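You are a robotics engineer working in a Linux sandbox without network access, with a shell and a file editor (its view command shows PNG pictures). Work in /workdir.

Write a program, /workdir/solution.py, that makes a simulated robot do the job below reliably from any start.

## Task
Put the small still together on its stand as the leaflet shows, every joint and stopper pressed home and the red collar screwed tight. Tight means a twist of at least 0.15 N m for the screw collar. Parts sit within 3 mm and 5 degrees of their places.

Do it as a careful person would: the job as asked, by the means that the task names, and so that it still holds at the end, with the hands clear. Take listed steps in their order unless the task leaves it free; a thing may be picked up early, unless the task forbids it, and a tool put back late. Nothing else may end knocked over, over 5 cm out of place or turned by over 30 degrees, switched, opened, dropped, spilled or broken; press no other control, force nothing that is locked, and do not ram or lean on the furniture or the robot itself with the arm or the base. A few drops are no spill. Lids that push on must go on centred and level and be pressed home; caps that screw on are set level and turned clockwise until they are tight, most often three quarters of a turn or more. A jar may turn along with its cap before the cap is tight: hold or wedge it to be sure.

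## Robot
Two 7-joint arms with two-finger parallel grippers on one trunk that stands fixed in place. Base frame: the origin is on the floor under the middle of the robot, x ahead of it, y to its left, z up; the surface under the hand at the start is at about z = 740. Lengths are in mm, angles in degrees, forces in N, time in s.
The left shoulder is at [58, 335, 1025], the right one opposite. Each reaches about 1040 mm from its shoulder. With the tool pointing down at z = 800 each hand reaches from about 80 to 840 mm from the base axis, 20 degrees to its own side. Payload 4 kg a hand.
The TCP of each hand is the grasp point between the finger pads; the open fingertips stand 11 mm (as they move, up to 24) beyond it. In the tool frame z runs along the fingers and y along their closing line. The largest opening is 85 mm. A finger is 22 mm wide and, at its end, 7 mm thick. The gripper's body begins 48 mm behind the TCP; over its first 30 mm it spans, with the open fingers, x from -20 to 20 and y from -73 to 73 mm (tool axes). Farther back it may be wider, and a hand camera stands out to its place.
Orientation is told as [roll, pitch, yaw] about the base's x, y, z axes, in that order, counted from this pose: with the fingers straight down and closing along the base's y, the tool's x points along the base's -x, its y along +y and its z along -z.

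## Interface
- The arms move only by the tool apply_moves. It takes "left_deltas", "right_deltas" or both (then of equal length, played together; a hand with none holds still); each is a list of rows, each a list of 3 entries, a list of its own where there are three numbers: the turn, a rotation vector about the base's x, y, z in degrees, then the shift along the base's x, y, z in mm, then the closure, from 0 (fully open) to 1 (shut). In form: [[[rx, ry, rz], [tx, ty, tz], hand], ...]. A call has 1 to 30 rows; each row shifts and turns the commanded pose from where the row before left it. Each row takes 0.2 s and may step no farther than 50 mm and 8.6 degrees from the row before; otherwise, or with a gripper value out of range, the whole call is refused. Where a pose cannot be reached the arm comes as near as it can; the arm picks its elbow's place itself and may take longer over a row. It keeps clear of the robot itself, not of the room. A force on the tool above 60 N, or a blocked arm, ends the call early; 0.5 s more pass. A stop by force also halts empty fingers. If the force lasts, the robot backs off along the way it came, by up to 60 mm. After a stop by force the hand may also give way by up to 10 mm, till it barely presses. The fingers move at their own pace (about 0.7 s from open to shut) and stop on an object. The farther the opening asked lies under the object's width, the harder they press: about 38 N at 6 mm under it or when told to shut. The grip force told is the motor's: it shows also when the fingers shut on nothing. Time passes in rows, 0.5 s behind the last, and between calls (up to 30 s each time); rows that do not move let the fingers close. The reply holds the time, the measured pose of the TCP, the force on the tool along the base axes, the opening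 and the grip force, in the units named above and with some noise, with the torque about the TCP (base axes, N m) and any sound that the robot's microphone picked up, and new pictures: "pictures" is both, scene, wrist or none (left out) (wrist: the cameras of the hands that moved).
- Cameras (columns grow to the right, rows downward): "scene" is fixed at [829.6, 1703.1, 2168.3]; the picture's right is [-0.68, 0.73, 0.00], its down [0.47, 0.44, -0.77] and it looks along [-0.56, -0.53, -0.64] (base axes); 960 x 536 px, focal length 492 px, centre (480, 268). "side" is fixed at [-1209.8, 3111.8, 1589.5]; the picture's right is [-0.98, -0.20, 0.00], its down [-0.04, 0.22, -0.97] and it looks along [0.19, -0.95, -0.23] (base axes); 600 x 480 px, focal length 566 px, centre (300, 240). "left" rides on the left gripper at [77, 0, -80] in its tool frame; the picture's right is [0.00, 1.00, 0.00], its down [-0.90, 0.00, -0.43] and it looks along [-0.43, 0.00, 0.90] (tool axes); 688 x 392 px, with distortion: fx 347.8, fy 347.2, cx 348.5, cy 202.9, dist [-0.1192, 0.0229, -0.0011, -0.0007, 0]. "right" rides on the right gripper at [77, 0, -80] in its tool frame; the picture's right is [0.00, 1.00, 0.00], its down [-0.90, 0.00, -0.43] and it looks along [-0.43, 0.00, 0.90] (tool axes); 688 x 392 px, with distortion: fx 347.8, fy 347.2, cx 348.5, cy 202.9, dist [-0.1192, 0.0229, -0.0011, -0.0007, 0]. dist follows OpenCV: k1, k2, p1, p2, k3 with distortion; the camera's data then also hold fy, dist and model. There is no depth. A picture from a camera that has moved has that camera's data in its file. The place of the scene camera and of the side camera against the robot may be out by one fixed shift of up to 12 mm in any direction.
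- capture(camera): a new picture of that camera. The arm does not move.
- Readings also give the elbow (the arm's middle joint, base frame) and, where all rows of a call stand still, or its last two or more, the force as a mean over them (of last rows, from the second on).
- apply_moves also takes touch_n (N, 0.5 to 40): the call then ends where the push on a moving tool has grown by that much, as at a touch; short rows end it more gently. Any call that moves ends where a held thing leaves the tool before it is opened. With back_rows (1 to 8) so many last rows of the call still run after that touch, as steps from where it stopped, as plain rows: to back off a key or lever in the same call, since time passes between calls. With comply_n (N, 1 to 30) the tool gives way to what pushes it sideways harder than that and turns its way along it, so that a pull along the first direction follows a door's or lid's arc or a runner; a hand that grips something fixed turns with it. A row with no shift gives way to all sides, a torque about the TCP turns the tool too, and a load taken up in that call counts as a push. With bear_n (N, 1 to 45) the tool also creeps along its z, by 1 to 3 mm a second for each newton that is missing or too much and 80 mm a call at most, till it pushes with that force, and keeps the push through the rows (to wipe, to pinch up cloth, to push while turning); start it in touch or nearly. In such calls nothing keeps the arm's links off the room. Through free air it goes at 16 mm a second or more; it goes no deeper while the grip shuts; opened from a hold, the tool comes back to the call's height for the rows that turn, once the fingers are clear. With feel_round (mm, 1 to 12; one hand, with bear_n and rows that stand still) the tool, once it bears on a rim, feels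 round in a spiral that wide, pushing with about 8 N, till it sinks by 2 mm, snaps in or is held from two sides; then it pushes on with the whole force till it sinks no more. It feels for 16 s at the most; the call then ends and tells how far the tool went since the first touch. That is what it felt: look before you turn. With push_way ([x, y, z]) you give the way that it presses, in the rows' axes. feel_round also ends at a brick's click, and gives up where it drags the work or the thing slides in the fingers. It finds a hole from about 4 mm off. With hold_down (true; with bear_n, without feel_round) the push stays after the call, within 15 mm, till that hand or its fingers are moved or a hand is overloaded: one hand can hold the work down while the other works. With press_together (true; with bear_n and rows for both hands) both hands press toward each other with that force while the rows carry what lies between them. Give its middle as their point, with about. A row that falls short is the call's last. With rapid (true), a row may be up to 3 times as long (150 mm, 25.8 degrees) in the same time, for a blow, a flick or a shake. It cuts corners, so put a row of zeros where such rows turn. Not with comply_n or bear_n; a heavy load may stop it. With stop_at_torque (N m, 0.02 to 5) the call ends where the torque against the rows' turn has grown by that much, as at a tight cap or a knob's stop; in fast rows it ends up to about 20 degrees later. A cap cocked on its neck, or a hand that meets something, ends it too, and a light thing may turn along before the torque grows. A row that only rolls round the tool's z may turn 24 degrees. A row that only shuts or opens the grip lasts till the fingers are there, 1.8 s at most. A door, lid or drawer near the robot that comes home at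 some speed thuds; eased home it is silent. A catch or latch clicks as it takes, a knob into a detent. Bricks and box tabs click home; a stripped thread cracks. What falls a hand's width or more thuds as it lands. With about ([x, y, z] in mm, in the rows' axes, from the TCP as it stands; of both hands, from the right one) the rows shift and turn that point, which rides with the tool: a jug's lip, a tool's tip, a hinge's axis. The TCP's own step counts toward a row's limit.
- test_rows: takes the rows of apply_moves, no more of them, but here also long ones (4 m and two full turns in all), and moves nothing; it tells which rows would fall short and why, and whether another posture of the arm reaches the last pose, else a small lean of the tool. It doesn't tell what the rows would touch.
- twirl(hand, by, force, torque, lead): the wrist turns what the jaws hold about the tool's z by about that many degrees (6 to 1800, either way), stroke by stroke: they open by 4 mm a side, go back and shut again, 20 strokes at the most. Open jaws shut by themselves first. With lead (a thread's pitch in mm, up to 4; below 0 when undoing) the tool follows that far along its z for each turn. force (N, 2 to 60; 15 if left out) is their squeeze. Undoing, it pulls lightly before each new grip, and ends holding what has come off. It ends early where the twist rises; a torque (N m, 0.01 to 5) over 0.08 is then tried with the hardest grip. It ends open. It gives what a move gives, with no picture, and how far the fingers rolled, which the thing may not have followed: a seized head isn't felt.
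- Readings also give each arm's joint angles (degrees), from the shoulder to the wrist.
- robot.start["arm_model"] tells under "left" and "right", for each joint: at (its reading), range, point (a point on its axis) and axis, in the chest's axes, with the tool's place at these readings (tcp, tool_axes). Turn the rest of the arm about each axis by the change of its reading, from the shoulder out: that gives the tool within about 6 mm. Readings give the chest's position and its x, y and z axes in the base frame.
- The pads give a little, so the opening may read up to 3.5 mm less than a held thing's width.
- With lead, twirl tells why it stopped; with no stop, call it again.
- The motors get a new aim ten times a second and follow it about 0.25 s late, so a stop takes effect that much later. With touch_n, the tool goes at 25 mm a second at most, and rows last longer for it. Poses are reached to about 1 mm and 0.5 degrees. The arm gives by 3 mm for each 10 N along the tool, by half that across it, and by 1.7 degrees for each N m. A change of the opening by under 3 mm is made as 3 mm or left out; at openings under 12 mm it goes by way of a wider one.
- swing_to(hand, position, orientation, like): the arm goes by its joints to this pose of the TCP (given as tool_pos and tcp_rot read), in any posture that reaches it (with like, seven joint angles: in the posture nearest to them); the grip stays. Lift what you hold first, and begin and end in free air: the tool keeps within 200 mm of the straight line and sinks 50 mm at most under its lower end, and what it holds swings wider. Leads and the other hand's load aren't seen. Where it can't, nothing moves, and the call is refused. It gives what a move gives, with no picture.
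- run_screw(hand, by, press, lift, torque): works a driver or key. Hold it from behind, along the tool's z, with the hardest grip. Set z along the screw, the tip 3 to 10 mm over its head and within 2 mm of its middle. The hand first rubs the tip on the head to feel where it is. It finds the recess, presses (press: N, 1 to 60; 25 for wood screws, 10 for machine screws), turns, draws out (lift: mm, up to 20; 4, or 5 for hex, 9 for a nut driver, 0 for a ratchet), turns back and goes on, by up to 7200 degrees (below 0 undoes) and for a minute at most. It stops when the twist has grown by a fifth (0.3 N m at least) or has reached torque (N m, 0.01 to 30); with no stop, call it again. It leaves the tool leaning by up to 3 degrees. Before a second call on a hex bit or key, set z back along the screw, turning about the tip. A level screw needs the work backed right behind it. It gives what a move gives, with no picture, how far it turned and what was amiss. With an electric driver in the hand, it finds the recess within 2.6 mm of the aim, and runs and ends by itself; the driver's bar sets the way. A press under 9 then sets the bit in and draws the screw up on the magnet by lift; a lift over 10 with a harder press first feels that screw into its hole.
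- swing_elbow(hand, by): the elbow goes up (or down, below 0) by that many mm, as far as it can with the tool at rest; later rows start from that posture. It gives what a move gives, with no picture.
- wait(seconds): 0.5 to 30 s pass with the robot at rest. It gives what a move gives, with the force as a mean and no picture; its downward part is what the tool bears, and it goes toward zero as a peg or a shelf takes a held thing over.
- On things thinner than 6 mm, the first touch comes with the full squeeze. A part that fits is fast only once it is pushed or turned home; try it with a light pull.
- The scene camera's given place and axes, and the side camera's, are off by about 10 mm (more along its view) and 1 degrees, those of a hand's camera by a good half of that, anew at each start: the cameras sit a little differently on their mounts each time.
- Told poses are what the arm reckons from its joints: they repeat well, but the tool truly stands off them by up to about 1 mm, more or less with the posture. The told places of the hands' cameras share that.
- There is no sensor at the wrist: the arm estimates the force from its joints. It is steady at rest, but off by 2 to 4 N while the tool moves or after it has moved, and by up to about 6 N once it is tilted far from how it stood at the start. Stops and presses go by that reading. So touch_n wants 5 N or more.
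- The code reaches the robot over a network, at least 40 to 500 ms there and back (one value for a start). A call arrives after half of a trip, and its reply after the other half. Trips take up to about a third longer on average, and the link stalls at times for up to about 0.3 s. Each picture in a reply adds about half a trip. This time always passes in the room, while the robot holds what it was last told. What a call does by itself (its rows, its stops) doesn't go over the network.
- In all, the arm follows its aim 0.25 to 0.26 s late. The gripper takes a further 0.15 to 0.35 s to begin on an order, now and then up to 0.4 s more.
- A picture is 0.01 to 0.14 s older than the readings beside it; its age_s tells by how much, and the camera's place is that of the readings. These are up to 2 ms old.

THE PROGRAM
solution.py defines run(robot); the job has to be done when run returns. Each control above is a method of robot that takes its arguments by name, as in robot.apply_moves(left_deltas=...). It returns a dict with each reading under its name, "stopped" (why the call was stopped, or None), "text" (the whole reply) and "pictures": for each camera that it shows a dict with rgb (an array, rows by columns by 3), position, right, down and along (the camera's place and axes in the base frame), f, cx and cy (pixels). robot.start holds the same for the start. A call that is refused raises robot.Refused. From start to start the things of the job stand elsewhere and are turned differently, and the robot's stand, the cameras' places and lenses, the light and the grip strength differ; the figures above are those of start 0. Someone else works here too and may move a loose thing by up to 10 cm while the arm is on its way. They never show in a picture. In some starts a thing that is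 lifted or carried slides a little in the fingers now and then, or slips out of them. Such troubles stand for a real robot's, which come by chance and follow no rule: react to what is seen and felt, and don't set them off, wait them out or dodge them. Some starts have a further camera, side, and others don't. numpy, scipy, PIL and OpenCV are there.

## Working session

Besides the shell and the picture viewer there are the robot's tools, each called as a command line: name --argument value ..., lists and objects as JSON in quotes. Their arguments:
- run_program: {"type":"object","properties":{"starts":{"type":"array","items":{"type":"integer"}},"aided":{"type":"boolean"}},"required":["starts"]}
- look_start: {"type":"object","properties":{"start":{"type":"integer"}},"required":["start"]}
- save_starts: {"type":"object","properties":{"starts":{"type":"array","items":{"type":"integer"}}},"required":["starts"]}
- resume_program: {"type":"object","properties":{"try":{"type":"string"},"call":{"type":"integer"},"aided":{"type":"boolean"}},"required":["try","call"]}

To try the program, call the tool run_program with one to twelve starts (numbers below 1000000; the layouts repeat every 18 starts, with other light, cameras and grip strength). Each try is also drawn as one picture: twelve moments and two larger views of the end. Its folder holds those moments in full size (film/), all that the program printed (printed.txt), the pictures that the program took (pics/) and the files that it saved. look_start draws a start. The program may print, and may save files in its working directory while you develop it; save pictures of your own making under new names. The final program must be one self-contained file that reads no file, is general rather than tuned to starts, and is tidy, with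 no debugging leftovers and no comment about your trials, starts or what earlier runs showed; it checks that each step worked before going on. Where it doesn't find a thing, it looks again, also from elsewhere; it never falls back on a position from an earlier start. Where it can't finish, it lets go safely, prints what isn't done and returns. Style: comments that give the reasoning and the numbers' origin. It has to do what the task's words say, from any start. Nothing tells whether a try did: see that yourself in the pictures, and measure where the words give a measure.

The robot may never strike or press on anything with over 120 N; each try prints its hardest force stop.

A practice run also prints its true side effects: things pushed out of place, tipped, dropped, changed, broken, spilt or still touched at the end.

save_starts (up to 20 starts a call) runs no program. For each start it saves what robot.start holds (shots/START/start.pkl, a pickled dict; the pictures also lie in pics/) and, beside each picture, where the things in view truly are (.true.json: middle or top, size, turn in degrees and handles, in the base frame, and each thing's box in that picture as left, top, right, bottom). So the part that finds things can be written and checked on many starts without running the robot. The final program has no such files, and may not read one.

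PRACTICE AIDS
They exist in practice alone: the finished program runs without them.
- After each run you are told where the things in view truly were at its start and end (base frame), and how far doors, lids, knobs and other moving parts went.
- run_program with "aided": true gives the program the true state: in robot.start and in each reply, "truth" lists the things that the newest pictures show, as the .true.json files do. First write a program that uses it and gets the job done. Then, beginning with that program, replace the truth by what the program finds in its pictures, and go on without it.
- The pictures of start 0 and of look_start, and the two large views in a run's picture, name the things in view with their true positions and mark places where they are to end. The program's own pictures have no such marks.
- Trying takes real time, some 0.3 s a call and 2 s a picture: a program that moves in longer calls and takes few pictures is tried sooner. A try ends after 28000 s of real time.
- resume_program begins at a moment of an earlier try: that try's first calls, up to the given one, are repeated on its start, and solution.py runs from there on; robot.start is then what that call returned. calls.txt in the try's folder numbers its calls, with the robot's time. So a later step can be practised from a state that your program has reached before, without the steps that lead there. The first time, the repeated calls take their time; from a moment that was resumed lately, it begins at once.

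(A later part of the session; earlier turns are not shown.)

run_program --starts '[200,201,202,203,204,205,206,207,209,210,212,213]' --aided true

```text
start 200: the program ran to its end; ended at 1893 s after 868 calls; force stops 0; side effects: none; picture: runs/024_start200/film.png
truly, at the start (base frame, mm): heating block middle [354.0, 195.0, 760.0], turned 7.0 degrees; boiling flask middle [722.0, 237.0, 781.0], turned -114.0 degrees; copper gauze roll middle [625.0, 314.0, 788.0], turned -85.0 degrees; lagging sleeve middle [492.0, 446.0, 772.0], turned 140.0 degrees; cork mat middle [415.0, -121.0, 744.0], turned 146.0 degrees; cooling block middle [439.0, -2.0, 759.0], turned 50.0 degrees; graduated receiver middle [834.0, -290.0, 774.0], turned 176.0 degrees; sealing bush middle [632.0, -274.0, 773.0], turned -93.0 degrees; stem thermometer middle [627.0, -374.0, 796.0], turned -93.0 degrees; fractionating column middle [542.0, 324.0, 755.0], turned 81.0 degrees; vent adaptor middle [652.0, -73.0, 751.0], turned 145.0 degrees; coil condenser middle [386.0, -281.0, 753.0], turned -104.0 degrees; drying tube middle [562.0, -389.0, 751.0], turned -71.0 degrees; vent plug middle [612.0, 30.0, 749.0], turned -17.0 degrees; still bridge middle [332.0, 314.0, 752.0], turned -169.0 degrees; screw collar middle [630.0, -324.0, 777.0], turned -93.0 degrees
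truly, at the end (base frame, mm): heating block middle [414.0, 445.0, 768.0], turned -95.0 degrees; boiling flask middle [475.0, 494.0, 760.0], turned -50.0 degrees; copper gauze roll middle [625.0, 314.0, 788.0], turned -85.0 degrees; lagging sleeve middle [685.0, 30.0, 761.0], turned 88.0 degrees; cork mat middle [414.0, -120.0, 744.0], turned 147.0 degrees; cooling block middle [439.0, -2.0, 759.0], turned 50.0 degrees; graduated receiver middle [834.0, -289.0, 774.0], turned 176.0 degrees; sealing bush middle [377.0, 109.0, 747.0], turned -140.0 degrees; fractionating column middle [542.0, 324.0, 755.0], turned 81.0 degrees; vent adaptor middle [360.0, -165.0, 751.0], turned 145.0 degrees; coil condenser middle [386.0, -281.0, 753.0], turned -104.0 degrees; drying tube middle [760.0, -220.0, 760.0], turned -46.0 degrees; vent plug middle [609.0, -82.0, 749.0], turned 54.0 degrees; still bridge middle [380.0, 68.0, 752.0], turned -108.0 degrees; screw collar middle [458.0, -124.0, 753.0], turned 134.0 degrees; joint stopper middle [733.0, 63.0, 750.0], turned 86.0 degrees
cpu 275 calls 866 fitted 0

start 201: the program ran to its end; ended at 2110 s after 855 calls; force stops 0; side effects: none; picture: runs/024_start201/film.png
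truly, at the start (base frame, mm): heating block middle [458.0, 127.0, 760.0], turned 80.0 degrees; boiling flask middle [488.0, 244.0, 781.0], turned 95.0 degrees; copper gauze roll middle [655.0, 257.0, 788.0], turned -90.0 degrees; lagging sleeve middle [583.0, 105.0, 772.0], turned -85.0 degrees; cork mat middle [782.0, -580.0, 744.0], turned 11.0 degrees; cooling block middle [449.0, -508.0, 759.0], turned -69.0 degrees; graduated receiver middle [573.0, -423.0, 774.0], turned -127.0 degrees; sealing bush middle [650.0, -376.0, 773.0], turned -94.0 degrees; stem thermometer middle [643.0, -476.0, 796.0], turned -94.0 degrees; fractionating column middle [712.0, 420.0, 755.0], turned -23.0 degrees; vent adaptor middle [618.0, -578.0, 751.0], turned 65.0 degrees; coil condenser middle [384.0, -161.0, 753.0], turned 100.0 degrees; drying tube middle [614.0, -155.0, 751.0], turned -112.0 degrees; vent plug middle [581.0, -329.0, 749.0], turned -66.0 degrees; still bridge middle [802.0, 232.0, 752.0], turned -107.0 degrees; screw collar middle [646.0, -426.0, 777.0], turned -94.0 degrees
truly, at the end (base frame, mm): heating block middle [458.0, 127.0, 760.0], turned 80.0 degrees; boiling flask middle [487.0, 244.0, 781.0], turned 95.0 degrees; copper gauze roll middle [735.0, 44.0, 747.0], turned -144.0 degrees; lagging sleeve middle [533.0, 213.0, 761.0], turned -177.0 degrees; cork mat middle [534.0, -109.0, 766.0], turned 121.0 degrees; cooling block middle [449.0, -508.0, 759.0], turned -69.0 degrees; graduated receiver middle [573.0, -423.0, 774.0], turned -127.0 degrees; fractionating column middle [500.0, 422.0, 755.0], turned -147.0 degrees; vent adaptor middle [618.0, -578.0, 751.0], turned 65.0 degrees; coil condenser middle [378.0, -163.0, 753.0], turned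 98.0 degrees; drying tube middle [614.0, -155.0, 751.0], turned -112.0 degrees; vent plug middle [581.0, -329.0, 749.0], turned -66.0 degrees; still bridge middle [501.0, -136.0, 771.0], turned -170.0 degrees; screw collar middle [646.0, -426.0, 777.0], turned -94.0 degrees; joint stopper middle [386.0, -475.0, 750.0], turned -168.0 degrees; wide glassware rack middle [685.0, -379.0, 753.0], turned -94.0 degrees
cpu 674 calls 854 fitted 0

start 202: the program ran to its end; ended at 2150 s after 809 calls; force stops 0; side effects: none; picture: runs/024_start202/film.png
truly, at the start (base frame, mm): heating block middle [387.0, 31.0, 760.0], turned -122.0 degrees; boiling flask middle [465.0, 537.0, 781.0], turned -180.0 degrees; copper gauze roll middle [677.0, 380.0, 788.0], turned -92.0 degrees; lagging sleeve middle [678.0, 571.0, 772.0], turned 132.0 degrees; cork mat middle [486.0, -349.0, 744.0], turned 73.0 degrees; cooling block middle [695.0, 11.0, 759.0], turned 13.0 degrees; graduated receiver middle [687.0, -419.0, 774.0], turned -130.0 degrees; sealing bush middle [627.0, -206.0, 773.0], turned -92.0 degrees; stem thermometer middle [624.0, -306.0, 796.0], turned -92.0 degrees; fractionating column middle [526.0, 460.0, 755.0], turned -177.0 degrees; vent adaptor middle [668.0, 119.0, 751.0], turned -137.0 degrees; coil condenser middle [733.0, -194.0, 794.0], turned 133.0 degrees; drying tube middle [531.0, -216.0, 751.0], turned 4.0 degrees; vent plug middle [617.0, 41.0, 749.0], turned 137.0 degrees; still bridge middle [409.0, 164.0, 752.0], turned 167.0 degrees; screw collar middle [625.0, -256.0, 777.0], turned -92.0 degrees
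truly, at the end (base frame, mm): heating block middle [387.0, 31.0, 760.0], turned -122.0 degrees; boiling flask middle [592.0, 107.0, 780.0], turned 144.0 degrees; copper gauze roll middle [676.0, 380.0, 788.0], turned -96.0 degrees; lagging sleeve middle [547.0, 413.0, 761.0], turned 128.0 degrees; cork mat middle [666.0, -40.0, 744.0], turned 67.0 degrees; cooling block middle [695.0, 11.0, 759.0], turned 13.0 degrees; graduated receiver middle [687.0, -419.0, 774.0], turned -130.0 degrees; sealing bush middle [564.0, 62.0, 768.0], turned -153.0 degrees; stem thermometer middle [624.0, -306.0, 796.0], turned -92.0 degrees; fractionating column middle [526.0, 466.0, 755.0], turned 98.0 degrees; vent adaptor middle [651.0, 115.0, 751.0], turned 156.0 degrees; coil condenser middle [661.0, -46.0, 768.0], turned -87.0 degrees; drying tube middle [531.0, -216.0, 751.0], turned 4.0 degrees; vent plug middle [617.0, 41.0, 749.0], turned 137.0 degrees; still bridge middle [395.0, 233.0, 752.0], turned 153.0 degrees; screw collar middle [625.0, -256.0, 777.0], turned -92.0 degrees
cpu 211 calls 809 fitted 0

start 203: the program ran to its end; ended at 1961 s after 815 calls; force stops 0; side effects: none; picture: runs/024_start203/film.png
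truly, at the start (base frame, mm): heating block middle [499.0, 104.0, 760.0], turned 22.0 degrees; boiling flask middle [594.0, 300.0, 781.0], turned -49.0 degrees; copper gauze roll middle [678.0, 458.0, 788.0], turned -84.0 degrees; lagging sleeve middle [509.0, 448.0, 772.0], turned 71.0 degrees; cork mat middle [491.0, -172.0, 744.0], turned -115.0 degrees; cooling block middle [480.0, -41.0, 759.0], turned 12.0 degrees; graduated receiver middle [582.0, -369.0, 774.0], turned -57.0 degrees; sealing bush middle [698.0, -226.0, 773.0], turned -87.0 degrees; stem thermometer middle [704.0, -326.0, 796.0], turned -87.0 degrees; fractionating column middle [734.0, 160.0, 755.0], turned -107.0 degrees; vent adaptor middle [870.0, -282.0, 751.0], turned 94.0 degrees; coil condenser middle [620.0, -96.0, 754.0], turned 121.0 degrees; drying tube middle [704.0, -429.0, 751.0], turned 106.0 degrees; vent plug middle [642.0, -379.0, 749.0], turned -109.0 degrees; still bridge middle [655.0, 166.0, 777.0], turned -89.0 degrees; screw collar middle [701.0, -276.0, 777.0], turned -87.0 degrees
truly, at the end (base frame, mm): heating block middle [426.0, 91.0, 760.0], turned -155.0 degrees; boiling flask middle [594.0, 300.0, 781.0], turned -49.0 degrees; copper gauze roll middle [650.0, 236.0, 747.0], turned -16.0 degrees; lagging sleeve middle [509.0, 448.0, 772.0], turned 71.0 degrees; cork mat middle [470.0, -187.0, 744.0], turned -116.0 degrees; cooling block middle [454.0, 20.0, 759.0], turned 63.0 degrees; graduated receiver middle [503.0, -158.0, 755.0], turned 33.0 degrees; stem thermometer middle [719.0, -6.0, 747.0], turned 30.0 degrees; fractionating column middle [776.0, 144.0, 755.0], turned -12.0 degrees; vent adaptor middle [870.0, -282.0, 751.0], turned 94.0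 degrees; coil condenser middle [755.0, 215.0, 753.0], turned 161.0 degrees; drying tube middle [704.0, -429.0, 751.0], turned 106.0 degrees; still bridge middle [625.0, 167.0, 769.0], turned -84.0 degrees; screw collar middle [701.0, -276.0, 777.0], turned -87.0 degrees; joint stopper middle [416.0, -179.0, 751.0], turned 140.0 degrees; long glassware rack middle [684.0, 403.0, 753.0], turned -84.0 degrees
cpu 241 calls 814 fitted 0

start 204: the program ran to its end; ended at 1867 s after 845 calls; force stops 0; side effects: none; picture: runs/024_start204/film.png
truly, at the start (base frame, mm): heating block middle [435.0, 56.0, 760.0], turned -132.0 degrees; boiling flask middle [513.0, 307.0, 781.0], turned 18.0 degrees; copper gauze roll middle [700.0, 372.0, 788.0], turned -80.0 degrees; lagging sleeve middle [805.0, 399.0, 772.0], turned 159.0 degrees; cork mat middle [520.0, -190.0, 744.0], turned 59.0 degrees; cooling block middle [433.0, -52.0, 759.0], turned -12.0 degrees; graduated receiver middle [478.0, -416.0, 774.0], turned 100.0 degrees; sealing bush middle [681.0, -198.0, 773.0], turned -84.0 degrees; stem thermometer middle [691.0, -298.0, 796.0], turned -84.0 degrees; fractionating column middle [649.0, 220.0, 755.0], turned -57.0 degrees; vent adaptor middle [633.0, -439.0, 751.0], turned -138.0 degrees; coil condenser middle [462.0, -274.0, 753.0], turned 143.0 degrees; drying tube middle [460.0, -176.0, 751.0], turned 39.0 degrees; vent plug middle [659.0, 3.0, 749.0], turned -165.0 degrees; still bridge middle [430.0, 189.0, 752.0], turned 148.0 degrees; screw collar middle [686.0, -248.0, 777.0], turned -84.0 degrees
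truly, at the end (base frame, mm): heating block middle [463.0, 74.0, 768.0], turned 79.0 degrees; boiling flask middle [513.0, 308.0, 781.0], turned 17.0 degrees; copper gauze roll middle [700.0, 372.0, 788.0], turned -80.0 degrees; lagging sleeve middle [354.0, 371.0, 761.0], turned -55.0 degrees; cork mat middle [495.0, -230.0, 744.0], turned 53.0 degrees; cooling block middle [433.0, -52.0, 759.0], turned -12.0 degrees; graduated receiver middle [478.0, -416.0, 774.0], turned 100.0 degrees; stem thermometer middle [691.0, -298.0, 796.0], turned -84.0 degrees; fractionating column middle [661.0, 125.0, 755.0], turned -1.0 degrees; vent adaptor middle [633.0, -439.0, 751.0], turned -138.0 degrees; coil condenser middle [509.0, -107.0, 753.0], turned 84.0 degrees; drying tube middle [440.0, -151.0, 751.0], turned 128.0 degrees; vent plug middle [736.0, -157.0, 775.0], turned -21.0 degrees; still bridge middle [710.0, 45.0, 752.0], turned 85.0 degrees; screw collar middle [686.0, -248.0, 777.0], turned -84.0 degrees; joint stopper middle [752.0, 128.0, 751.0], turned 161.0 degrees
cpu 321 calls 844 fitted 0

start 205: the program ran to its end; ended at 1870 s after 798 calls; force stops 0; side effects: none; picture: runs/024_start205/film.png
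truly, at the start (base frame, mm): heating block middle [739.0, 147.0, 760.0], turned 57.0 degrees; boiling flask middle [568.0, 512.0, 781.0], turned 12.0 degrees; copper gauze roll middle [747.0, 432.0, 788.0], turned -98.0 degrees; lagging sleeve middle [517.0, 146.0, 772.0], turned -7.0 degrees; cork mat middle [412.0, -215.0, 744.0], turned 58.0 degrees; cooling block middle [439.0, -377.0, 759.0], turned -12.0 degrees; graduated receiver middle [582.0, -161.0, 774.0], turned 36.0 degrees; sealing bush middle [672.0, -248.0, 773.0], turned -93.0 degrees; stem thermometer middle [667.0, -348.0, 796.0], turned -93.0 degrees; fractionating column middle [597.0, 350.0, 755.0], turned -138.0 degrees; vent adaptor middle [514.0, -79.0, 751.0], turned 85.0 degrees; coil condenser middle [881.0, -243.0, 753.0], turned -124.0 degrees; drying tube middle [499.0, -349.0, 751.0], turned 45.0 degrees; vent plug middle [512.0, -10.0, 749.0], turned -19.0 degrees; still bridge middle [727.0, -3.0, 752.0], turned -105.0 degrees; screw collar middle [670.0, -298.0, 777.0], turned -93.0 degrees
truly, at the end (base frame, mm): heating block middle [739.0, 147.0, 760.0], turned 57.0 degrees; boiling flask middle [568.0, 512.0, 781.0], turned 12.0 degrees; copper gauze roll middle [747.0, 432.0, 788.0], turned -98.0 degrees; lagging sleeve middle [517.0, 146.0, 772.0], turned -7.0 degrees; cork mat middle [450.0, -124.0, 744.0], turned 20.0 degrees; cooling block middle [497.0, -158.0, 759.0], turned 20.0 degrees; graduated receiver middle [906.0, 348.0, 755.0], turned -8.0 degrees; fractionating column middle [585.0, 363.0, 755.0], turned 135.0 degrees; vent adaptor middle [513.0, -83.0, 751.0], turned 88.0 degrees; coil condenser middle [520.0, -261.0, 753.0], turned 120.0 degrees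; drying tube middle [607.0, 316.0, 751.0], turned 90.0 degrees; vent plug middle [512.0, -10.0, 749.0], turned -19.0 degrees; still bridge middle [693.0, -177.0, 778.0], turned -76.0 degrees; joint stopper middle [614.0, -214.0, 750.0], turned 88.0 degrees
cpu 347 calls 796 fitted 0

start 206: the program ran to its end; ended at 1979 s after 752 calls; force stops 0; side effects: none; picture: runs/024_start206/film.png
truly, at the start (base frame, mm): heating block middle [460.0, -107.0, 760.0], turned -153.0 degrees; boiling flask middle [732.0, 297.0, 781.0], turned -15.0 degrees; copper gauze roll middle [630.0, 375.0, 788.0], turned -89.0 degrees; lagging sleeve middle [499.0, 426.0, 772.0], turned -96.0 degrees; cork mat middle [405.0, -275.0, 744.0], turned -23.0 degrees; cooling block middle [823.0, -439.0, 759.0], turned -80.0 degrees; graduated receiver middle [672.0, -451.0, 774.0], turned -113.0 degrees; sealing bush middle [602.0, -276.0, 773.0], turned -90.0 degrees; stem thermometer middle [602.0, -376.0, 796.0], turned -90.0 degrees; fractionating column middle [803.0, 355.0, 755.0], turned -92.0 degrees; vent adaptor middle [510.0, -447.0, 751.0], turned -107.0 degrees; coil condenser middle [555.0, -197.0, 794.0], turned 80.0 degrees; drying tube middle [625.0, -91.0, 751.0], turned -115.0 degrees; vent plug middle [402.0, -297.0, 757.0], turned 79.0 degrees; still bridge middle [455.0, 137.0, 752.0], turned -120.0 degrees; screw collar middle [602.0, -326.0, 777.0], turned -90.0 degrees
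truly, at the end (base frame, mm): heating block middle [441.0, -186.0, 760.0], turned 148.0 degrees; boiling flask middle [732.0, 297.0, 781.0], turned -15.0 degrees; copper gauze roll middle [630.0, 375.0, 788.0], turned -89.0 degrees; lagging sleeve middle [499.0, 426.0, 772.0], turned -96.0 degrees; cork mat middle [390.0, -277.0, 744.0], turned 28.0 degrees; cooling block middle [823.0, -439.0, 759.0], turned -80.0 degrees; graduated receiver middle [577.0, -104.0, 776.0], turned -73.0 degrees; sealing bush middle [602.0, -276.0, 773.0], turned -90.0 degrees; stem thermometer middle [602.0, -376.0, 796.0], turned -90.0 degrees; fractionating column middle [715.0, 102.0, 755.0], turned 138.0 degrees; vent adaptor middle [510.0, -447.0, 751.0], turned -107.0 degrees; coil condenser middle [555.0, -197.0, 794.0], turned 80.0 degrees; drying tube middle [625.0, -91.0, 751.0], turned -115.0 degrees; vent plug middle [339.0, -157.0, 749.0], turned 90.0 degrees; still bridge middle [477.0, -62.0, 764.0], turned -46.0 degrees; screw collar middle [602.0, -326.0, 777.0], turned -90.0 degrees
cpu 536 calls 752 fitted 0

start 207: the program ran to its end; ended at 1924 s after 785 calls; force stops 0; side effects: st column broken; picture: runs/024_start207/film.png
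truly, at the start (base frame, mm): heating block middle [468.0, 146.0, 760.0], turned -39.0 degrees; boiling flask middle [554.0, 156.0, 781.0], turned 75.0 degrees; copper gauze roll middle [725.0, 324.0, 788.0], turned -94.0 degrees; lagging sleeve middle [668.0, 466.0, 772.0], turned -169.0 degrees; cork mat middle [545.0, -301.0, 744.0], turned 98.0 degrees; cooling block middle [451.0, -47.0, 759.0], turned 42.0 degrees; graduated receiver middle [431.0, -290.0, 774.0], turned -69.0 degrees; sealing bush middle [669.0, -332.0, 773.0], turned -90.0 degrees; stem thermometer middle [669.0, -432.0, 796.0], turned -90.0 degrees; fractionating column middle [426.0, 328.0, 755.0], turned 8.0 degrees; vent adaptor middle [647.0, -149.0, 770.0], turned -125.0 degrees; coil condenser middle [764.0, -130.0, 753.0], turned 6.0 degrees; drying tube middle [496.0, -297.0, 751.0], turned -111.0 degrees; vent plug middle [509.0, -15.0, 749.0], turned -101.0 degrees; still bridge middle [718.0, 63.0, 752.0], turned 1.0 degrees; screw collar middle [669.0, -382.0, 777.0], turned -90.0 degrees
truly, at the end (base frame, mm): heating block middle [468.0, 146.0, 760.0], turned -39.0 degrees; boiling flask middle [554.0, 156.0, 781.0], turned 75.0 degrees; copper gauze roll middle [725.0, 324.0, 788.0], turned -94.0 degrees; lagging sleeve middle [667.0, 468.0, 772.0], turned -172.0 degrees; cork mat middle [522.0, -296.0, 744.0], turned -58.0 degrees; cooling block middle [451.0, -47.0, 759.0], turned 42.0 degrees; graduated receiver middle [477.0, -176.0, 755.0], turned -108.0 degrees; sealing bush middle [669.0, -332.0, 773.0], turned -90.0 degrees; stem thermometer middle [669.0, -432.0, 796.0], turned -90.0 degrees; fractionating column middle [-8869.0, 2445.0, -59949.0], turned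 80.0 degrees; vent adaptor middle [646.0, -147.0, 770.0], turned -129.0 degrees; coil condenser middle [764.0, -130.0, 753.0], turned 6.0 degrees; drying tube middle [699.0, -338.0, 777.0], turned -148.0 degrees; still bridge middle [718.0, 63.0, 752.0], turned 1.0 degrees; screw collar middle [618.0, 443.0, 751.0], turned -73.0 degrees; joint stopper middle [583.0, -477.0, 751.0], turned -15.0 degrees
cpu 251 calls 784 fitted 0

start 209: the program ran to its end; ended at 1854 s after 867 calls; force stops 0; side effects: none; picture: runs/024_start209/film.png
truly, at the start (base frame, mm): heating block middle [502.0, -45.0, 760.0], turned 27.0 degrees; boiling flask middle [502.0, 88.0, 781.0], turned -63.0 degrees; copper gauze roll middle [718.0, 286.0, 788.0], turned -88.0 degrees; lagging sleeve middle [488.0, 333.0, 772.0], turned -40.0 degrees; cork mat middle [379.0, -83.0, 744.0], turned -172.0 degrees; cooling block middle [512.0, -273.0, 759.0], turned 178.0 degrees; graduated receiver middle [589.0, -416.0, 774.0], turned 66.0 degrees; sealing bush middle [693.0, -342.0, 773.0], turned -85.0 degrees; fractionating column middle [766.0, 438.0, 755.0], turned -17.0 degrees; vent adaptor middle [745.0, -66.0, 751.0], turned -105.0 degrees; coil condenser middle [686.0, -176.0, 753.0], turned -62.0 degrees; drying tube middle [768.0, -163.0, 751.0], turned 130.0 degrees; vent plug middle [661.0, -398.0, 749.0], turned 178.0 degrees; still bridge middle [594.0, 278.0, 752.0], turned 89.0 degrees; screw collar middle [697.0, -392.0, 777.0], turned -85.0 degrees; joint stopper middle [678.0, -57.0, 751.0], turned -149.0 degrees
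truly, at the end (base frame, mm): heating block middle [501.0, -45.0, 760.0], turned 27.0 degrees; boiling flask middle [629.0, 149.0, 759.0], turned -53.0 degrees; copper gauze roll middle [718.0, 286.0, 788.0], turned -88.0 degrees; lagging sleeve middle [488.0, 333.0, 772.0], turned -40.0 degrees; cork mat middle [379.0, -83.0, 744.0], turned -172.0 degrees; cooling block middle [568.0, -146.0, 781.0], turned -17.0 degrees; graduated receiver middle [512.0, -242.0, 755.0], turned 18.0 degrees; sealing bush middle [536.0, 171.0, 746.0], turned -164.0 degrees; fractionating column middle [766.0, 438.0, 755.0], turned -17.0 degrees; vent adaptor middle [748.0, -66.0, 751.0], turned -101.0 degrees; coil condenser middle [464.0, -416.0, 753.0], turned 60.0 degrees; drying tube middle [774.0, -104.0, 751.0], turned 116.0 degrees; vent plug middle [630.0, -181.0, 751.0], turned -97.0 degrees; still bridge middle [594.0, 278.0, 752.0], turned 89.0 degrees; screw collar middle [479.0, -252.0, 753.0], turned -134.0 degrees
cpu 199 calls 866 fitted 0

start 210: the program ran to its end; ended at 1907 s after 881 calls; force stops 0; side effects: none; picture: runs/024_start210/film.png
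truly, at the start (base frame, mm): heating block middle [736.0, 47.0, 760.0], turned -170.0 degrees; boiling flask middle [626.0, 184.0, 781.0], turned 4.0 degrees; lagging sleeve middle [371.0, 109.0, 772.0], turned -156.0 degrees; cork mat middle [674.0, -79.0, 744.0], turned 75.0 degrees; cooling block middle [431.0, -238.0, 759.0], turned -56.0 degrees; graduated receiver middle [890.0, -291.0, 774.0], turned -44.0 degrees; sealing bush middle [681.0, -340.0, 773.0], turned -91.0 degrees; stem thermometer middle [679.0, -440.0, 796.0], turned -91.0 degrees; fractionating column middle [390.0, 297.0, 755.0], turned -81.0 degrees; vent adaptor middle [368.0, -396.0, 751.0], turned -118.0 degrees; coil condenser middle [563.0, -488.0, 753.0], turned -85.0 degrees; drying tube middle [571.0, -222.0, 751.0], turned 106.0 degrees; vent plug middle [560.0, -347.0, 749.0], turned -63.0 degrees; still bridge middle [514.0, 426.0, 752.0], turned 68.0 degrees; screw collar middle [680.0, -390.0, 777.0], turned -91.0 degrees; joint stopper middle [479.0, -119.0, 751.0], turned -92.0 degrees
truly, at the end (base frame, mm): heating block middle [554.0, 298.0, 769.0], turned 114.0 degrees; boiling flask middle [575.0, 64.0, 781.0], turned -12.0 degrees; copper gauze roll middle [446.0, 244.0, 747.0], turned 44.0 degrees; lagging sleeve middle [509.0, 34.0, 762.0], turned -34.0 degrees; cork mat middle [674.0, -79.0, 744.0], turned 75.0 degrees; cooling block middle [430.0, -240.0, 759.0], turned -56.0 degrees; graduated receiver middle [642.0, -194.0, 755.0], turned -72.0 degrees; fractionating column middle [390.0, 297.0, 755.0], turned -81.0 degrees; vent adaptor middle [492.0, -409.0, 751.0], turned -127.0 degrees; coil condenser middle [600.0, -332.0, 753.0], turned -61.0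 degrees; drying tube middle [467.0, -237.0, 751.0], turned 0.0 degrees; vent plug middle [602.0, -217.0, 749.0], turned -126.0 degrees; still bridge middle [506.0, 439.0, 752.0], turned 62.0 degrees; screw collar middle [680.0, -390.0, 777.0], turned -91.0 degrees; joint stopper middle [487.0, -90.0, 755.0], turned 149.0 degrees; long glassware rack middle [726.0, 260.0, 753.0], turned -82.0 degrees
cpu 200 calls 880 fitted 0

start 212: the program ran to its end; ended at 1954 s after 855 calls; force stops 0; side effects: none; picture: runs/024_start212/film.png
truly, at the start (base frame, mm): heating block middle [508.0, 126.0, 760.0], turned 119.0 degrees; boiling flask middle [413.0, 255.0, 781.0], turned -100.0 degrees; copper gauze roll middle [655.0, 257.0, 788.0], turned -90.0 degrees; lagging sleeve middle [845.0, 176.0, 772.0], turned -141.0 degrees; cork mat middle [763.0, -380.0, 744.0], turned -1.0 degrees; cooling block middle [373.0, -338.0, 759.0], turned 136.0 degrees; graduated receiver middle [503.0, -535.0, 774.0], turned 107.0 degrees; sealing bush middle [610.0, -342.0, 773.0], turned -85.0 degrees; stem thermometer middle [619.0, -441.0, 796.0], turned -85.0 degrees; fractionating column middle [708.0, 264.0, 755.0], turned 84.0 degrees; vent adaptor middle [663.0, -15.0, 751.0], turned 97.0 degrees; coil condenser middle [437.0, -177.0, 753.0], turned 48.0 degrees; drying tube middle [568.0, -312.0, 751.0], turned -74.0 degrees; vent plug middle [669.0, -113.0, 749.0], turned -132.0 degrees; still bridge middle [594.0, 383.0, 752.0], turned -121.0 degrees; screw collar middle [614.0, -392.0, 777.0], turned -85.0 degrees
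truly, at the end (base frame, mm): heating block middle [508.0, 126.0, 760.0], turned 119.0 degrees; boiling flask middle [413.0, 255.0, 781.0], turned -100.0 degrees; copper gauze roll middle [483.0, 429.0, 747.0], turned -43.0 degrees; lagging sleeve middle [840.0, 150.0, 761.0], turned -57.0 degrees; cooling block middle [373.0, -338.0, 759.0], turned 136.0 degrees; graduated receiver middle [673.0, -114.0, 756.0], turned -113.0 degrees; sealing bush middle [600.0, 93.0, 746.0], turned -60.0 degrees; stem thermometer middle [624.0, -333.0, 773.0], turned -173.0 degrees; fractionating column middle [708.0, 264.0, 755.0], turned 136.0 degrees; vent adaptor middle [663.0, -15.0, 751.0], turned 97.0 degrees; coil condenser middle [437.0, -177.0, 753.0], turned 48.0 degrees; drying tube middle [288.0, -213.0, 751.0], turned -20.0 degrees; still bridge middle [584.0, -194.0, 768.0], turned -135.0 degrees; screw collar middle [615.0, -392.0, 777.0], turned -85.0 degrees; joint stopper middle [661.0, -489.0, 750.0], turned -87.0 degrees
cpu 345 calls 854 fitted 0

start 213: the program ran to its end; ended at 1990 s after 889 calls; force stops 0; side effects: none; picture: runs/024_start213/film.png
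truly, at the start (base frame, mm): heating block middle [405.0, 356.0, 760.0], turned 74.0 degrees; boiling flask middle [733.0, 7.0, 781.0], turned 82.0 degrees; copper gauze roll middle [705.0, 307.0, 788.0], turned -90.0 degrees; lagging sleeve middle [791.0, 212.0, 772.0], turned -176.0 degrees; cork mat middle [416.0, -111.0, 744.0], turned -118.0 degrees; cooling block middle [439.0, -509.0, 759.0], turned 57.0 degrees; graduated receiver middle [696.0, -147.0, 774.0], turned -121.0 degrees; sealing bush middle [664.0, -318.0, 773.0], turned -92.0 degrees; stem thermometer middle [660.0, -418.0, 796.0], turned -92.0 degrees; fractionating column middle [531.0, 123.0, 755.0], turned -170.0 degrees; vent adaptor middle [436.0, -361.0, 751.0], turned -75.0 degrees; coil condenser middle [771.0, -83.0, 753.0], turned -57.0 degrees; drying tube middle [559.0, -245.0, 751.0], turned -168.0 degrees; vent plug middle [792.0, -317.0, 749.0], turned 172.0 degrees; still bridge middle [537.0, 288.0, 752.0], turned 166.0 degrees; screw collar middle [662.0, -368.0, 777.0], turned -92.0 degrees
truly, at the end (base frame, mm): heating block middle [405.0, 356.0, 760.0], turned 74.0 degrees; boiling flask middle [652.0, 157.0, 781.0], turned -180.0 degrees; copper gauze roll middle [540.0, 173.0, 747.0], turned -60.0 degrees; lagging sleeve middle [791.0, 212.0, 772.0], turned -176.0 degrees; cork mat middle [707.0, -388.0, 770.0], turned -155.0 degrees; cooling block middle [713.0, -569.0, 759.0], turned -10.0 degrees; graduated receiver middle [723.0, -154.0, 774.0], turned -150.0 degrees; stem thermometer middle [537.0, -275.0, 747.0], turned -73.0 degrees; fractionating column middle [531.0, 123.0, 755.0], turned -170.0 degrees; vent adaptor middle [742.0, -285.0, 774.0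], turned 15.0 degrees; coil condenser middle [692.0, -135.0, 763.0], turned 157.0 degrees; drying tube middle [464.0, -11.0, 751.0], turned -123.0 degrees; vent plug middle [792.0, -317.0, 749.0], turned 172.0 degrees; still bridge middle [522.0, 289.0, 752.0], turned 166.0 degrees; screw collar middle [662.0, -368.0, 777.0], turned -92.0 degrees; joint stopper middle [728.0, 87.0, 750.0], turned 87.0 degrees
cpu 274 calls 889 fitted 0
```

```bash
cd /workdir; ls runs | tail -15; grep -H 'GIVE UP\|!!' runs/024_*/say.txt | cut -c1-260 | head -50; cat tmp/exp2.py
```

```text
023_start121
023_start122
023_start124
024_start200
024_start201
024_start202
024_start203
024_start204
024_start205
024_start206
024_start207
024_start209
024_start210
024_start212
024_start213
runs/024_start200/say.txt:131 !! the drying tube isn't where it was @284
runs/024_start201/say.txt:766 !! the fingers didn't get hold of the bridge @1812
runs/024_start201/say.txt:784 !! the fingers didn't get hold of the bridge @1874
runs/024_start201/say.txt:806 !! the fingers didn't get hold of the bridge @1945
runs/024_start201/say.txt:806 GIVE UP condenser 0 [378.0, -163.0, 753.0] @1945
runs/024_start202/say.txt:664 !! the bridge isn't where it was @1761
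runs/024_start202/say.txt:679 !! the bush isn't where it was @1795
runs/024_start202/say.txt:752 !! the column isn't where it was @1993
runs/024_start202/say.txt:752 GIVE UP bush 1 [564.0, 62.0, 768.0] @1993
runs/024_start204/say.txt:294 !! the bridge isn't where it was @618
runs/024_start204/say.txt:380 !! the fingers didn't get hold of the bridge @863
runs/024_start204/say.txt:399 !! the hand met something on its way to the bridge @909
runs/024_start204/say.txt:596 !! the fingers didn't get hold of the sleeve @1348
runs/024_start204/say.txt:612 !! the sleeve isn't where it was @1375
runs/024_start205/say.txt:493 !! the receiver isn't where it was @1117
runs/024_start205/say.txt:635 !! the bridge isn't where it was @1445
runs/024_start206/say.txt:688 !! the heating block isn't where it was @1793
runs/024_start207/say.txt:118 !! the column wasn't found @270
runs/024_start207/say.txt:161 !! the column wasn't found @372
runs/024_start207/say.txt:205 !! the column wasn't found @480
runs/024_start207/say.txt:205 GIVE UP column 1 [-8869.0, 2445.0, -59949.0] @480
runs/024_start207/say.txt:222 !! the drying tube isn't where it was @518
runs/024_start212/say.txt:118 !! the sleeve slipped out of the fingers @256
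runs/024_start212/say.txt:648 !! the gauze wasn't found @1463
runs/024_start212/say.txt:693 !! the gauze wasn't found @1570
runs/024_start212/say.txt:729 !! the gauze wasn't found @1647
runs/024_start212/say.txt:729 GIVE UP gauze 1 [483.0, 429.0, 747.0] @1647
runs/024_start213/say.txt:621 !! the cork mat wasn't found @1364
runs/024_start213/say.txt:665 !! the cork mat wasn't found @1459
runs/024_start213/say.txt:712 !! the cork mat wasn't found @1565
runs/024_start213/say.txt:712 GIVE UP cork mat 1 [721.0, -393.0, 770.0] @1565


class Dropped(Trouble): pass
_pick=Job.pick
def pick(self,name,move):
    _pick(self,name,move)
    if name!=self.target: return
    arm,rnd=move.arm,self.rnd
    step=next(s for s in STEPS if s.name==name);end=shifted(self.seat(step),(step.depth+HOVER)*Z)[:3,3]
    for _ in range(12):
        p=carry(arm.T@arm.grip,[PARTS[name].middle])[0];f=rnd.uniform(0.05,0.85);aim=p+f*(end-p)
        if rnd.random()<0.35:
            fx=('wide rack','long rack','stand')[rnd.integers(3)];aim=carry(self.places[fx],[(rnd.uniform(-75,75),rnd.uniform(-140,140),rnd.uniform(100,160))])[0]
        T=shifted(pose(turn(rnd.normal(0,22,3)*(1,1,2))@arm.T[:3,:3],arm.T[:3,3]),aim-p)
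        for up in (0,30,60):
            if room_for(arm.balls(),shifted(T,up*Z),self.world(arm))>20: break
        else: continue
        try: self.go(arm,shifted(T,up*Z));break
        except NoWay: pass
    say('DROP',name,carry(arm.T@arm.grip,[PARTS[name].middle])[0].round())
    arm.holds=None;arm.set_gap(min(OPEN,arm.gap+16));arm.call('wait',seconds=2)
    raise Dropped('dropped')
Job.pick=pick
def run(robot):
    job=Job(robot);job.target=None
    job.rnd=np.random.default_rng(int(robot.start['pictures']['left']['rgb'].sum()))
    job.get_to_know()
    for i in job.rnd.permutation(len(STEPS)):
        step=STEPS[i];job.target=step.name
        for k in range(2):
            if CLOCK[0]>1750: break
            for n in range(3):
                try: job.advance(step)
                except Dropped: break
                except Trouble as t: say('!!',t)
                except Exception: say('!!',__import__('traceback').format_exc()[-600:])
            else:
                say('GIVE UP',step.name,k,TRUTH.get(TRUE[step.name],{}).get('centre'));break
    job.target=None
    job.take_stock(job.survey())
    pickle.dump(dict(start={k:v for k,v in START.items() if k!='pictures' and k!='truth'},places=job.places,fitted=[]),open('s9999.pkl','wb'))
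```

```bash
cd /workdir; wc -l src/*.py; cat src/h_bench.py
```

```text
    86 src/a_head.py
    91 src/b_kin.py
   188 src/c_shapes.py
   164 src/d_things.py
   395 src/e_vision.py
   295 src/f_motion.py
   207 src/g_plan.py
   272 src/h_bench.py
   699 src/i_job.py
  2397 total


# ---------------------------------------------------------------- knowing what is where

AT_REST = doubt(3, 10, 10, 1.5)  # a part that rests as it usually does
ASKEW = doubt(10, 10, 10, 6)  # one that leans on something or lies on top of it
UNMOVED = doubt(0.5, 1, 0.5, 0.5)
MAST = Solids.box((-160, -110, 0), (60, 110, 1700))


def room_round(stand):
    """The bench with the walls ahead and on the right and the next table on the left. The stand is bolted
    to the bench's middle; these distances from it are measured."""
    boxes = [((-800, -612, -700), (447, 602, 0)), ((-900, -900, -700), (700, -612, 1500)),
             ((447, -900, -700), (700, 900, 1500)), ((-900, 602, -700), (700, 1200, 60))]
    return Solids.union([*(Solids.box(stand + low, stand + high) for low, high in boxes), MAST])


def at_rest(name, T, table):
    """The usual rest that T is near to, at T's place and heading; or T itself if there is none."""
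    middle = PARTS[name].middle
    for rest in usual_rests(name, table):
        if name not in BRANCHED:
            # A round part is rolled about its axis till the same side is up.
            rest = rest @ spin(heading(rest[2, :3]) - heading(T[2, :3]))
        off = angle_between(rest[2, :3], T[2, :3])
        if off < 4.5 and abs((carry(T, [middle]) - carry(rest, [middle]))[0, 2]) < 2.5:
            R = turn(off * unit(np.cross(T[:3, :3] @ rest[2, :3], Z))) @ T[:3, :3]
            return pose(R, np.append(carry(T, [middle])[0, :2], carry(rest, [middle])[0, 2]) - R @ middle)
    return T


class Bench:
    """The two arms and what they know of the things before them."""

    def __init__(self, robot):
        self.arms = [Arm(robot, side) for side in SIDES]
        self.arms[0].other, self.arms[1].other = self.arms[::-1]
        self.places, self.fitted = {}, []
        # Till the stand is found, all that the parts, the leaflet or the wall might take up is avoided.
        self.room = Solids.union([Solids.box((200, -700, 0), (1100, 700, TABLE + 160)), MAST,
                                  Solids.box((880, -330, 0), (1100, 330, TABLE + 270)),
                                  Solids.box((-300, -900, 0), (1100, -490, 2000))])

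    @property
    def table(self):
        return self.places["stand"][2, 3]

    def loose(self):
        """The parts that are known to lie about."""
        return [name for name in PARTS if name in self.places and name not in self.fitted]

    def missing(self):
        return PARTS.keys() - self.places.keys()

    def all_places(self):
        """The places of the things that stand and of those that are held."""
        return {**self.places, **{arm.holds: arm.T @ arm.grip for arm in self.arms if arm.holds}}

    def things(self, *without):
        return Solids.union(SHAPES[name].solids.at(T) for name, T in self.places.items() if name not in without)

    def world(self, arm, *without):
        """All that this arm has to keep clear of."""
        return Solids.union([self.room, self.things(*without), arm.other.solids(), arm.other.claim])

    def screens(self, *without):
        """What may hide a thing's edges; a little smaller than it is, so that what rests on it shows."""
        things = Solids.union(SHAPES[name].opaque.at(T) for name, T in self.all_places().items() if name not in without)
        return Solids(things.T, things.half - 1.5, things.round)

    def view(self, arm):
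        view, other = arm.view(), arm.other
        view.other_arm = other.solids(other.holds)
        return view

    def go(self, arm, way, make_room=True):
        """Brings an arm to the first of these poses, in a posture from which it can go through them all,
        and has the other arm make room for that."""
        way, other = np.reshape(way, (-1, 4, 4)), arm.other
        q, cost = arm.reach(way[None], Solids.union([self.room, self.things()]))
        if not np.isfinite(cost[0]):
            raise NoWay(f"the {arm.side} arm can't reach its place")
        arm.claim = arm.sweep(q[0], way[[0, len(way) // 2, -1]])
        if make_room:
            other.claim = Solids()
            if other.room(other.q, arm.claim) < 40:
                self.park(other)
        try:
            arm.travel(q[0], way[0], self.world(arm))
        except NoWay:
            if not make_room:
                raise
            self.park(other)
            arm.travel(q[0], way[0], self.world(arm))

    def park(self, arm, make_room=True):
        """Takes an arm out of the way, high up on its own side."""
        spots = np.array([(340, 370, 1100), (200, 440, 1130), (520, 430, 1200), (120, 470, 1300)]) * (1, arm.sign, 1)
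        T = pose(turn(np.outer(np.arange(0, 360, 45.0), Z))[:, None] @ turn([[0, 0, 0], [0, -30, 0], [0, -20, 0], [0, -70, 0]]) @ TOOL_DOWN, spots)
        T, world = T.reshape(-1, 4, 4), Solids.union([self.room, self.things(), arm.other.solids()])
        q, cost = arm.reach(T[:, None], world)
        cost += np.abs(q - arm.q).max(1) / 40 + np.arange(len(T)) % 4 / 2 + (40 - arm.room(q, world)) / 2
        cost += (40 - arm.room(q, arm.other.claim)) / 2
        try:
            if np.abs(q[np.argmin(cost)] - arm.q).max() > 10:
                arm.travel(q[np.argmin(cost)], T[np.argmin(cost)], world)
        except NoWay:
            if not make_room:
                raise
            self.park(arm.other, False)
            self.park(arm, False)

    def overlook(self, spots):
        """Pictures straight down on these spots from 410 mm, or from higher up where the still is in the way."""
        views = []
        for arm in self.arms:
            self.park(arm.other)
            for x, y in (spot for spot in spots if (spot[1] > 0) == (arm.sign > 0)):
                high = [pose(frame(-Z, -Y), (x, y, TABLE + up)) @ inverse(arm.eye.mount) for up in (410, 480, 550)]
                for T in (T for T in high if room_for(arm.balls(), T, self.world(arm)) > 15):
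                    with contextlib.suppress(NoWay):
                        self.go(arm, T)
                        views.append(self.view(arm))
                        break
        return views

    def survey(self):
        """Pictures of the whole bench; each spot shows in two or more."""
        return self.overlook([(x, side * y) for side in (1, -1)
                              for x, y in ((380, 130), (610, 130), (820, 150), (820, 370), (610, 370), (380, 370))])

    def volume(self, views, low=None, high=None, sought=None):
        """Sorts the views' pixels by colour, leaving out those where a known thing shows that colour."""
        stand = self.places["stand"][:3, 3]
        for view in views:
            view.classify(Solids.box(stand + (-320, -603, -40), stand + (440, 600, -2)),
                          Solids.union([STAND.solids.at(self.places["stand"]), Solids.box(stand + (215, -215, 0), stand + (420, 215, 260))]))
            for name in self.places.keys() - {sought}:
                own = {"stand": ("white", "black"), "leaflet": COLOURS}.get(name, {colour for _, colour in SHAPES[name].probes})
                view.unknown[view.cover(SHAPES[name].opaque.at(self.places[name]))] |= sum(1 << i for i, c in enumerate(COLOURS) if c in own)
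        return Volume(views, stand[:2] - (320, 605) if low is None else low, stand[:2] + (445, 605) if high is None else high)

    def get_to_know(self):
        """Finds out how the cameras sit and where the fixtures and the parts are."""
        fingers, self.places = [], {}
        for arm in self.arms:
            self.park(arm)
            arm.eye = Eye()
            for gap in (OPEN, 50, 17, OPEN):
                arm.set_gap(gap)
                fingers.append(arm.view())
            if rough_mount(fingers[-4:]) < 0.3:
                raise Trouble(f"the {arm.side} camera doesn't show its fingers")
        calibrate(fingers, [])
        views = self.survey()
        for view in views:
            view.classify(Solids.box((330, -480, TABLE - 40), (980, 500, TABLE - 2)), Solids.box((760, -310, TABLE), (1100, 330, TABLE + 260)))
        volume = Volume(views, (300, -400), (760, 400))
        for name, shape in FIXTURES.items():
            found = search(shape, volume, [pose(p=(0, 0, TABLE + 4.5 * (name == "leaflet")))], doubt(0.02, 5, 10, 3),
                           yaws=np.arange(-20, 21, 2.0))
            if not found:
                raise Trouble(f"the {name} wasn't found")
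            self.places[name] = found[0][1]
            volume = self.volume(views)
        self.places = dict(zip(FIXTURES, calibrate(fingers + views, [(FIXTURES[name], self.places[name]) for name in FIXTURES])))
        self.room = room_round(self.places["stand"][:3, 3])
        self.take_stock(views, 0.35)

    def fits(self, name, views):
        """How well a part shows at its place, from 0 to 1. One that is there reaches 0.6 to 0.9."""
        return self.measure(name, self.places[name], views, UNMOVED)[1] if name in self.places else 0.0

    def take_stock(self, views, good=0.6):
        """Goes through pictures of the whole bench for the parts that are missing or have moved. One that
        fits less than good in its usual rests may have fallen, and is sought in all others too."""
        for name in self.loose():
            if self.fits(name, views) < 0.45:
                del self.places[name]
        sought, volume = [name for name in PARTS if name in self.missing()], self.volume(views)
        self.find(sought, volume, usual_rests, AT_REST)
        for name in sorted(sought, key=lambda name: -self.fits(name, views)):
            # With the other parts known, the search isn't led astray by them.
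            if self.fits(name, views) < 0.6:
                self.find([name], volume, usual_rests, AT_REST)
            if self.fits(name, views) < good:
                self.find_askew(name, volume)
            if 0 < self.fits(name, views) < 0.6:
                self.inspect(name)

    def find(self, names, volume, rests, sure):
        """Looks for these parts anew, wherever no other thing is known to be."""
        for name in names:
            self.places.pop(name, None)
        candidates = []
        for name in names:
            taken = self.things(*("wide rack", "long rack") * (IN_RACK.get(name, RACK_TOP) < RACK_TOP))
            found = search(PARTS[name], volume, rests(name, self.table), sure, self.screens(), taken)
            if name == "receiver":
                found = [way for score, T in found for way in both_ways(score, T, volume.views)]
            # A fit that runs through another thing or the table has taken one piece for another.
            candidates += [(score, name, T) for score, T in found if score > 0.15 and taken.distance(carry(T, PARTS[name].core)).min() > -2
                           and carry(T, PARTS[name].hull)[:, 2].min() > self.table - 5]
        for _, name, T in share_out(candidates) if candidates else ():
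            self.places[name] = at_rest(name, T, self.table)

    def find_askew(self, name, volume):
        """Tries the other rests of a part, and takes one that fits clearly better than the place it has."""
        for rests in (raised_rests, odd_rests):
            T, score = self.places.get(name), self.fits(name, volume.views)
            self.find([name], volume, rests, ASKEW)
            if T is not None and self.fits(name, volume.views) < score + 0.05:
                self.places[name] = T

    def inspect(self, name):
        """Looks closely for a part within 100 mm of where it was last seen."""
        middle = carry(self.places[name], [PARTS[name].middle])[0]
        arm = self.arms[int(middle[1] < 0)]
        self.park(arm.other)
        views = self.look(arm, middle + 100 * level(np.arange(0, 360, 90.0)), 3, name, lowest=50)
        volume = self.volume(views, middle[:2] - 190, middle[:2] + 190, name)
        unmoved, score = self.measure(name, self.places[name], views, AT_REST)
        self.find([name], volume, usual_rests, AT_REST)
        if self.fits(name, views) < 0.55:
            self.find_askew(name, volume)
        if self.fits(name, views) < score - 0.1:
            self.places[name] = at_rest(name, unmoved, self.table)
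        if self.fits(name, views) < 0.35:
            self.places.pop(name, None)

    def look(self, arm, points, count, *about, lowest=25):
        """Close pictures of these points on the things named in about, from well different sides."""
        points, views = np.asarray(points, float), []
        middle = (points.min(0) + points.max(0)) / 2
        size = np.linalg.norm(points - middle, axis=1).max()
        bearing, rise, far, roll = (a.ravel() for a in np.meshgrid(
            np.arange(0, 360, 15.0), (lowest, lowest + 15, lowest + 30), max(175, 2.3 * size) * np.array([1, 1.25, 1.55]), (0, 90, 180, 270.0)))
        out = np.cos(np.radians(rise))[:, None] * level(bearing) + np.sin(np.radians(rise))[:, None] * Z
        cameras = pose(frame(-out, np.cross(Z, out)), middle + far[:, None] * out) @ spin(roll)
        tools, world, arm.claim = cameras @ inverse(arm.eye.mount), self.world(arm), Solids()
        # Rays go to a ring round each point; white behind a point makes frosted glass hard to see.
        ends = (points[:, None] + 9 * level(np.arange(0, 360, 60.0))).reshape(-1, 3)
        eyes = cameras[:, None, :3, 3]
        hidden = Solids.union([self.things(*about), arm.other.solids(*about)]).cross(ends + 12 * unit(eyes - ends), eyes)
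        # The things in question hide each other too, where they stand far apart like the two towers.
        own = Solids.union(SHAPES[name].solids.at(T) for name, T in self.all_places().items() if name in about)
        hidden = (hidden | own.cross(ends + 70 * unit(eyes - ends), eyes, grow=4)).mean(1)
        white = Solids.union(FIXTURES[name].solids.at(self.places[name]) for name in ("stand", "leaflet"))
        cost = 8 * hidden + 3 * white.cross(ends, ends + 900 * unit(ends - eyes)).mean(1) + far / 60 + (rise - lowest) / 40
        # The hand stays off the table as far as it can, since a loose part may have been moved.
        room, height = room_for(arm.balls(), tools, world, 45), room_for(arm.balls(), tools, self.room, 100)
        cost += np.where(room > 22, arm.strain(tools) + (45 - room) / 20 + (100 - height) / 30, np.inf)
        while len(views) < count and np.isfinite(cost.min()):
            near = np.linalg.norm(tools[:, :3, 3] - arm.T[:3, 3], axis=1) / 500
            best = np.argsort(cost + near)[:min(12, np.isfinite(cost).sum())]
            q, strain = arm.reach(tools[best, None], world)
            cost[best] += np.maximum(0, strain - arm.strain(tools[best]))
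            k = np.argmin((cost + near)[best] + np.abs(q - arm.q).max(1) / 150)
            if cost[best[k]] < cost.min() + 1.5:
                with contextlib.suppress(NoWay):
                    arm.travel(q[k], tools[best[k]], Solids.union([self.room, self.things(), arm.other.solids()]))
                    views.append(self.view(arm))
                    # The next line of sight should cross this one at 60 to 120 degrees.
                    cost += np.maximum(0, np.abs(out @ out[best[k]]) - 0.5) * 14
                cost[best[k]] = np.inf
        return views

    def measure(self, name, T, views, sure, tries=np.eye(4)[None]):
        """The pose near T that fits the views best and how well it does, from 0 to 1. tries are other
        poses to start from, in the thing's own frame."""
        return best_fit(SHAPES[name], T, views, sure, self.screens(name), tries)
```

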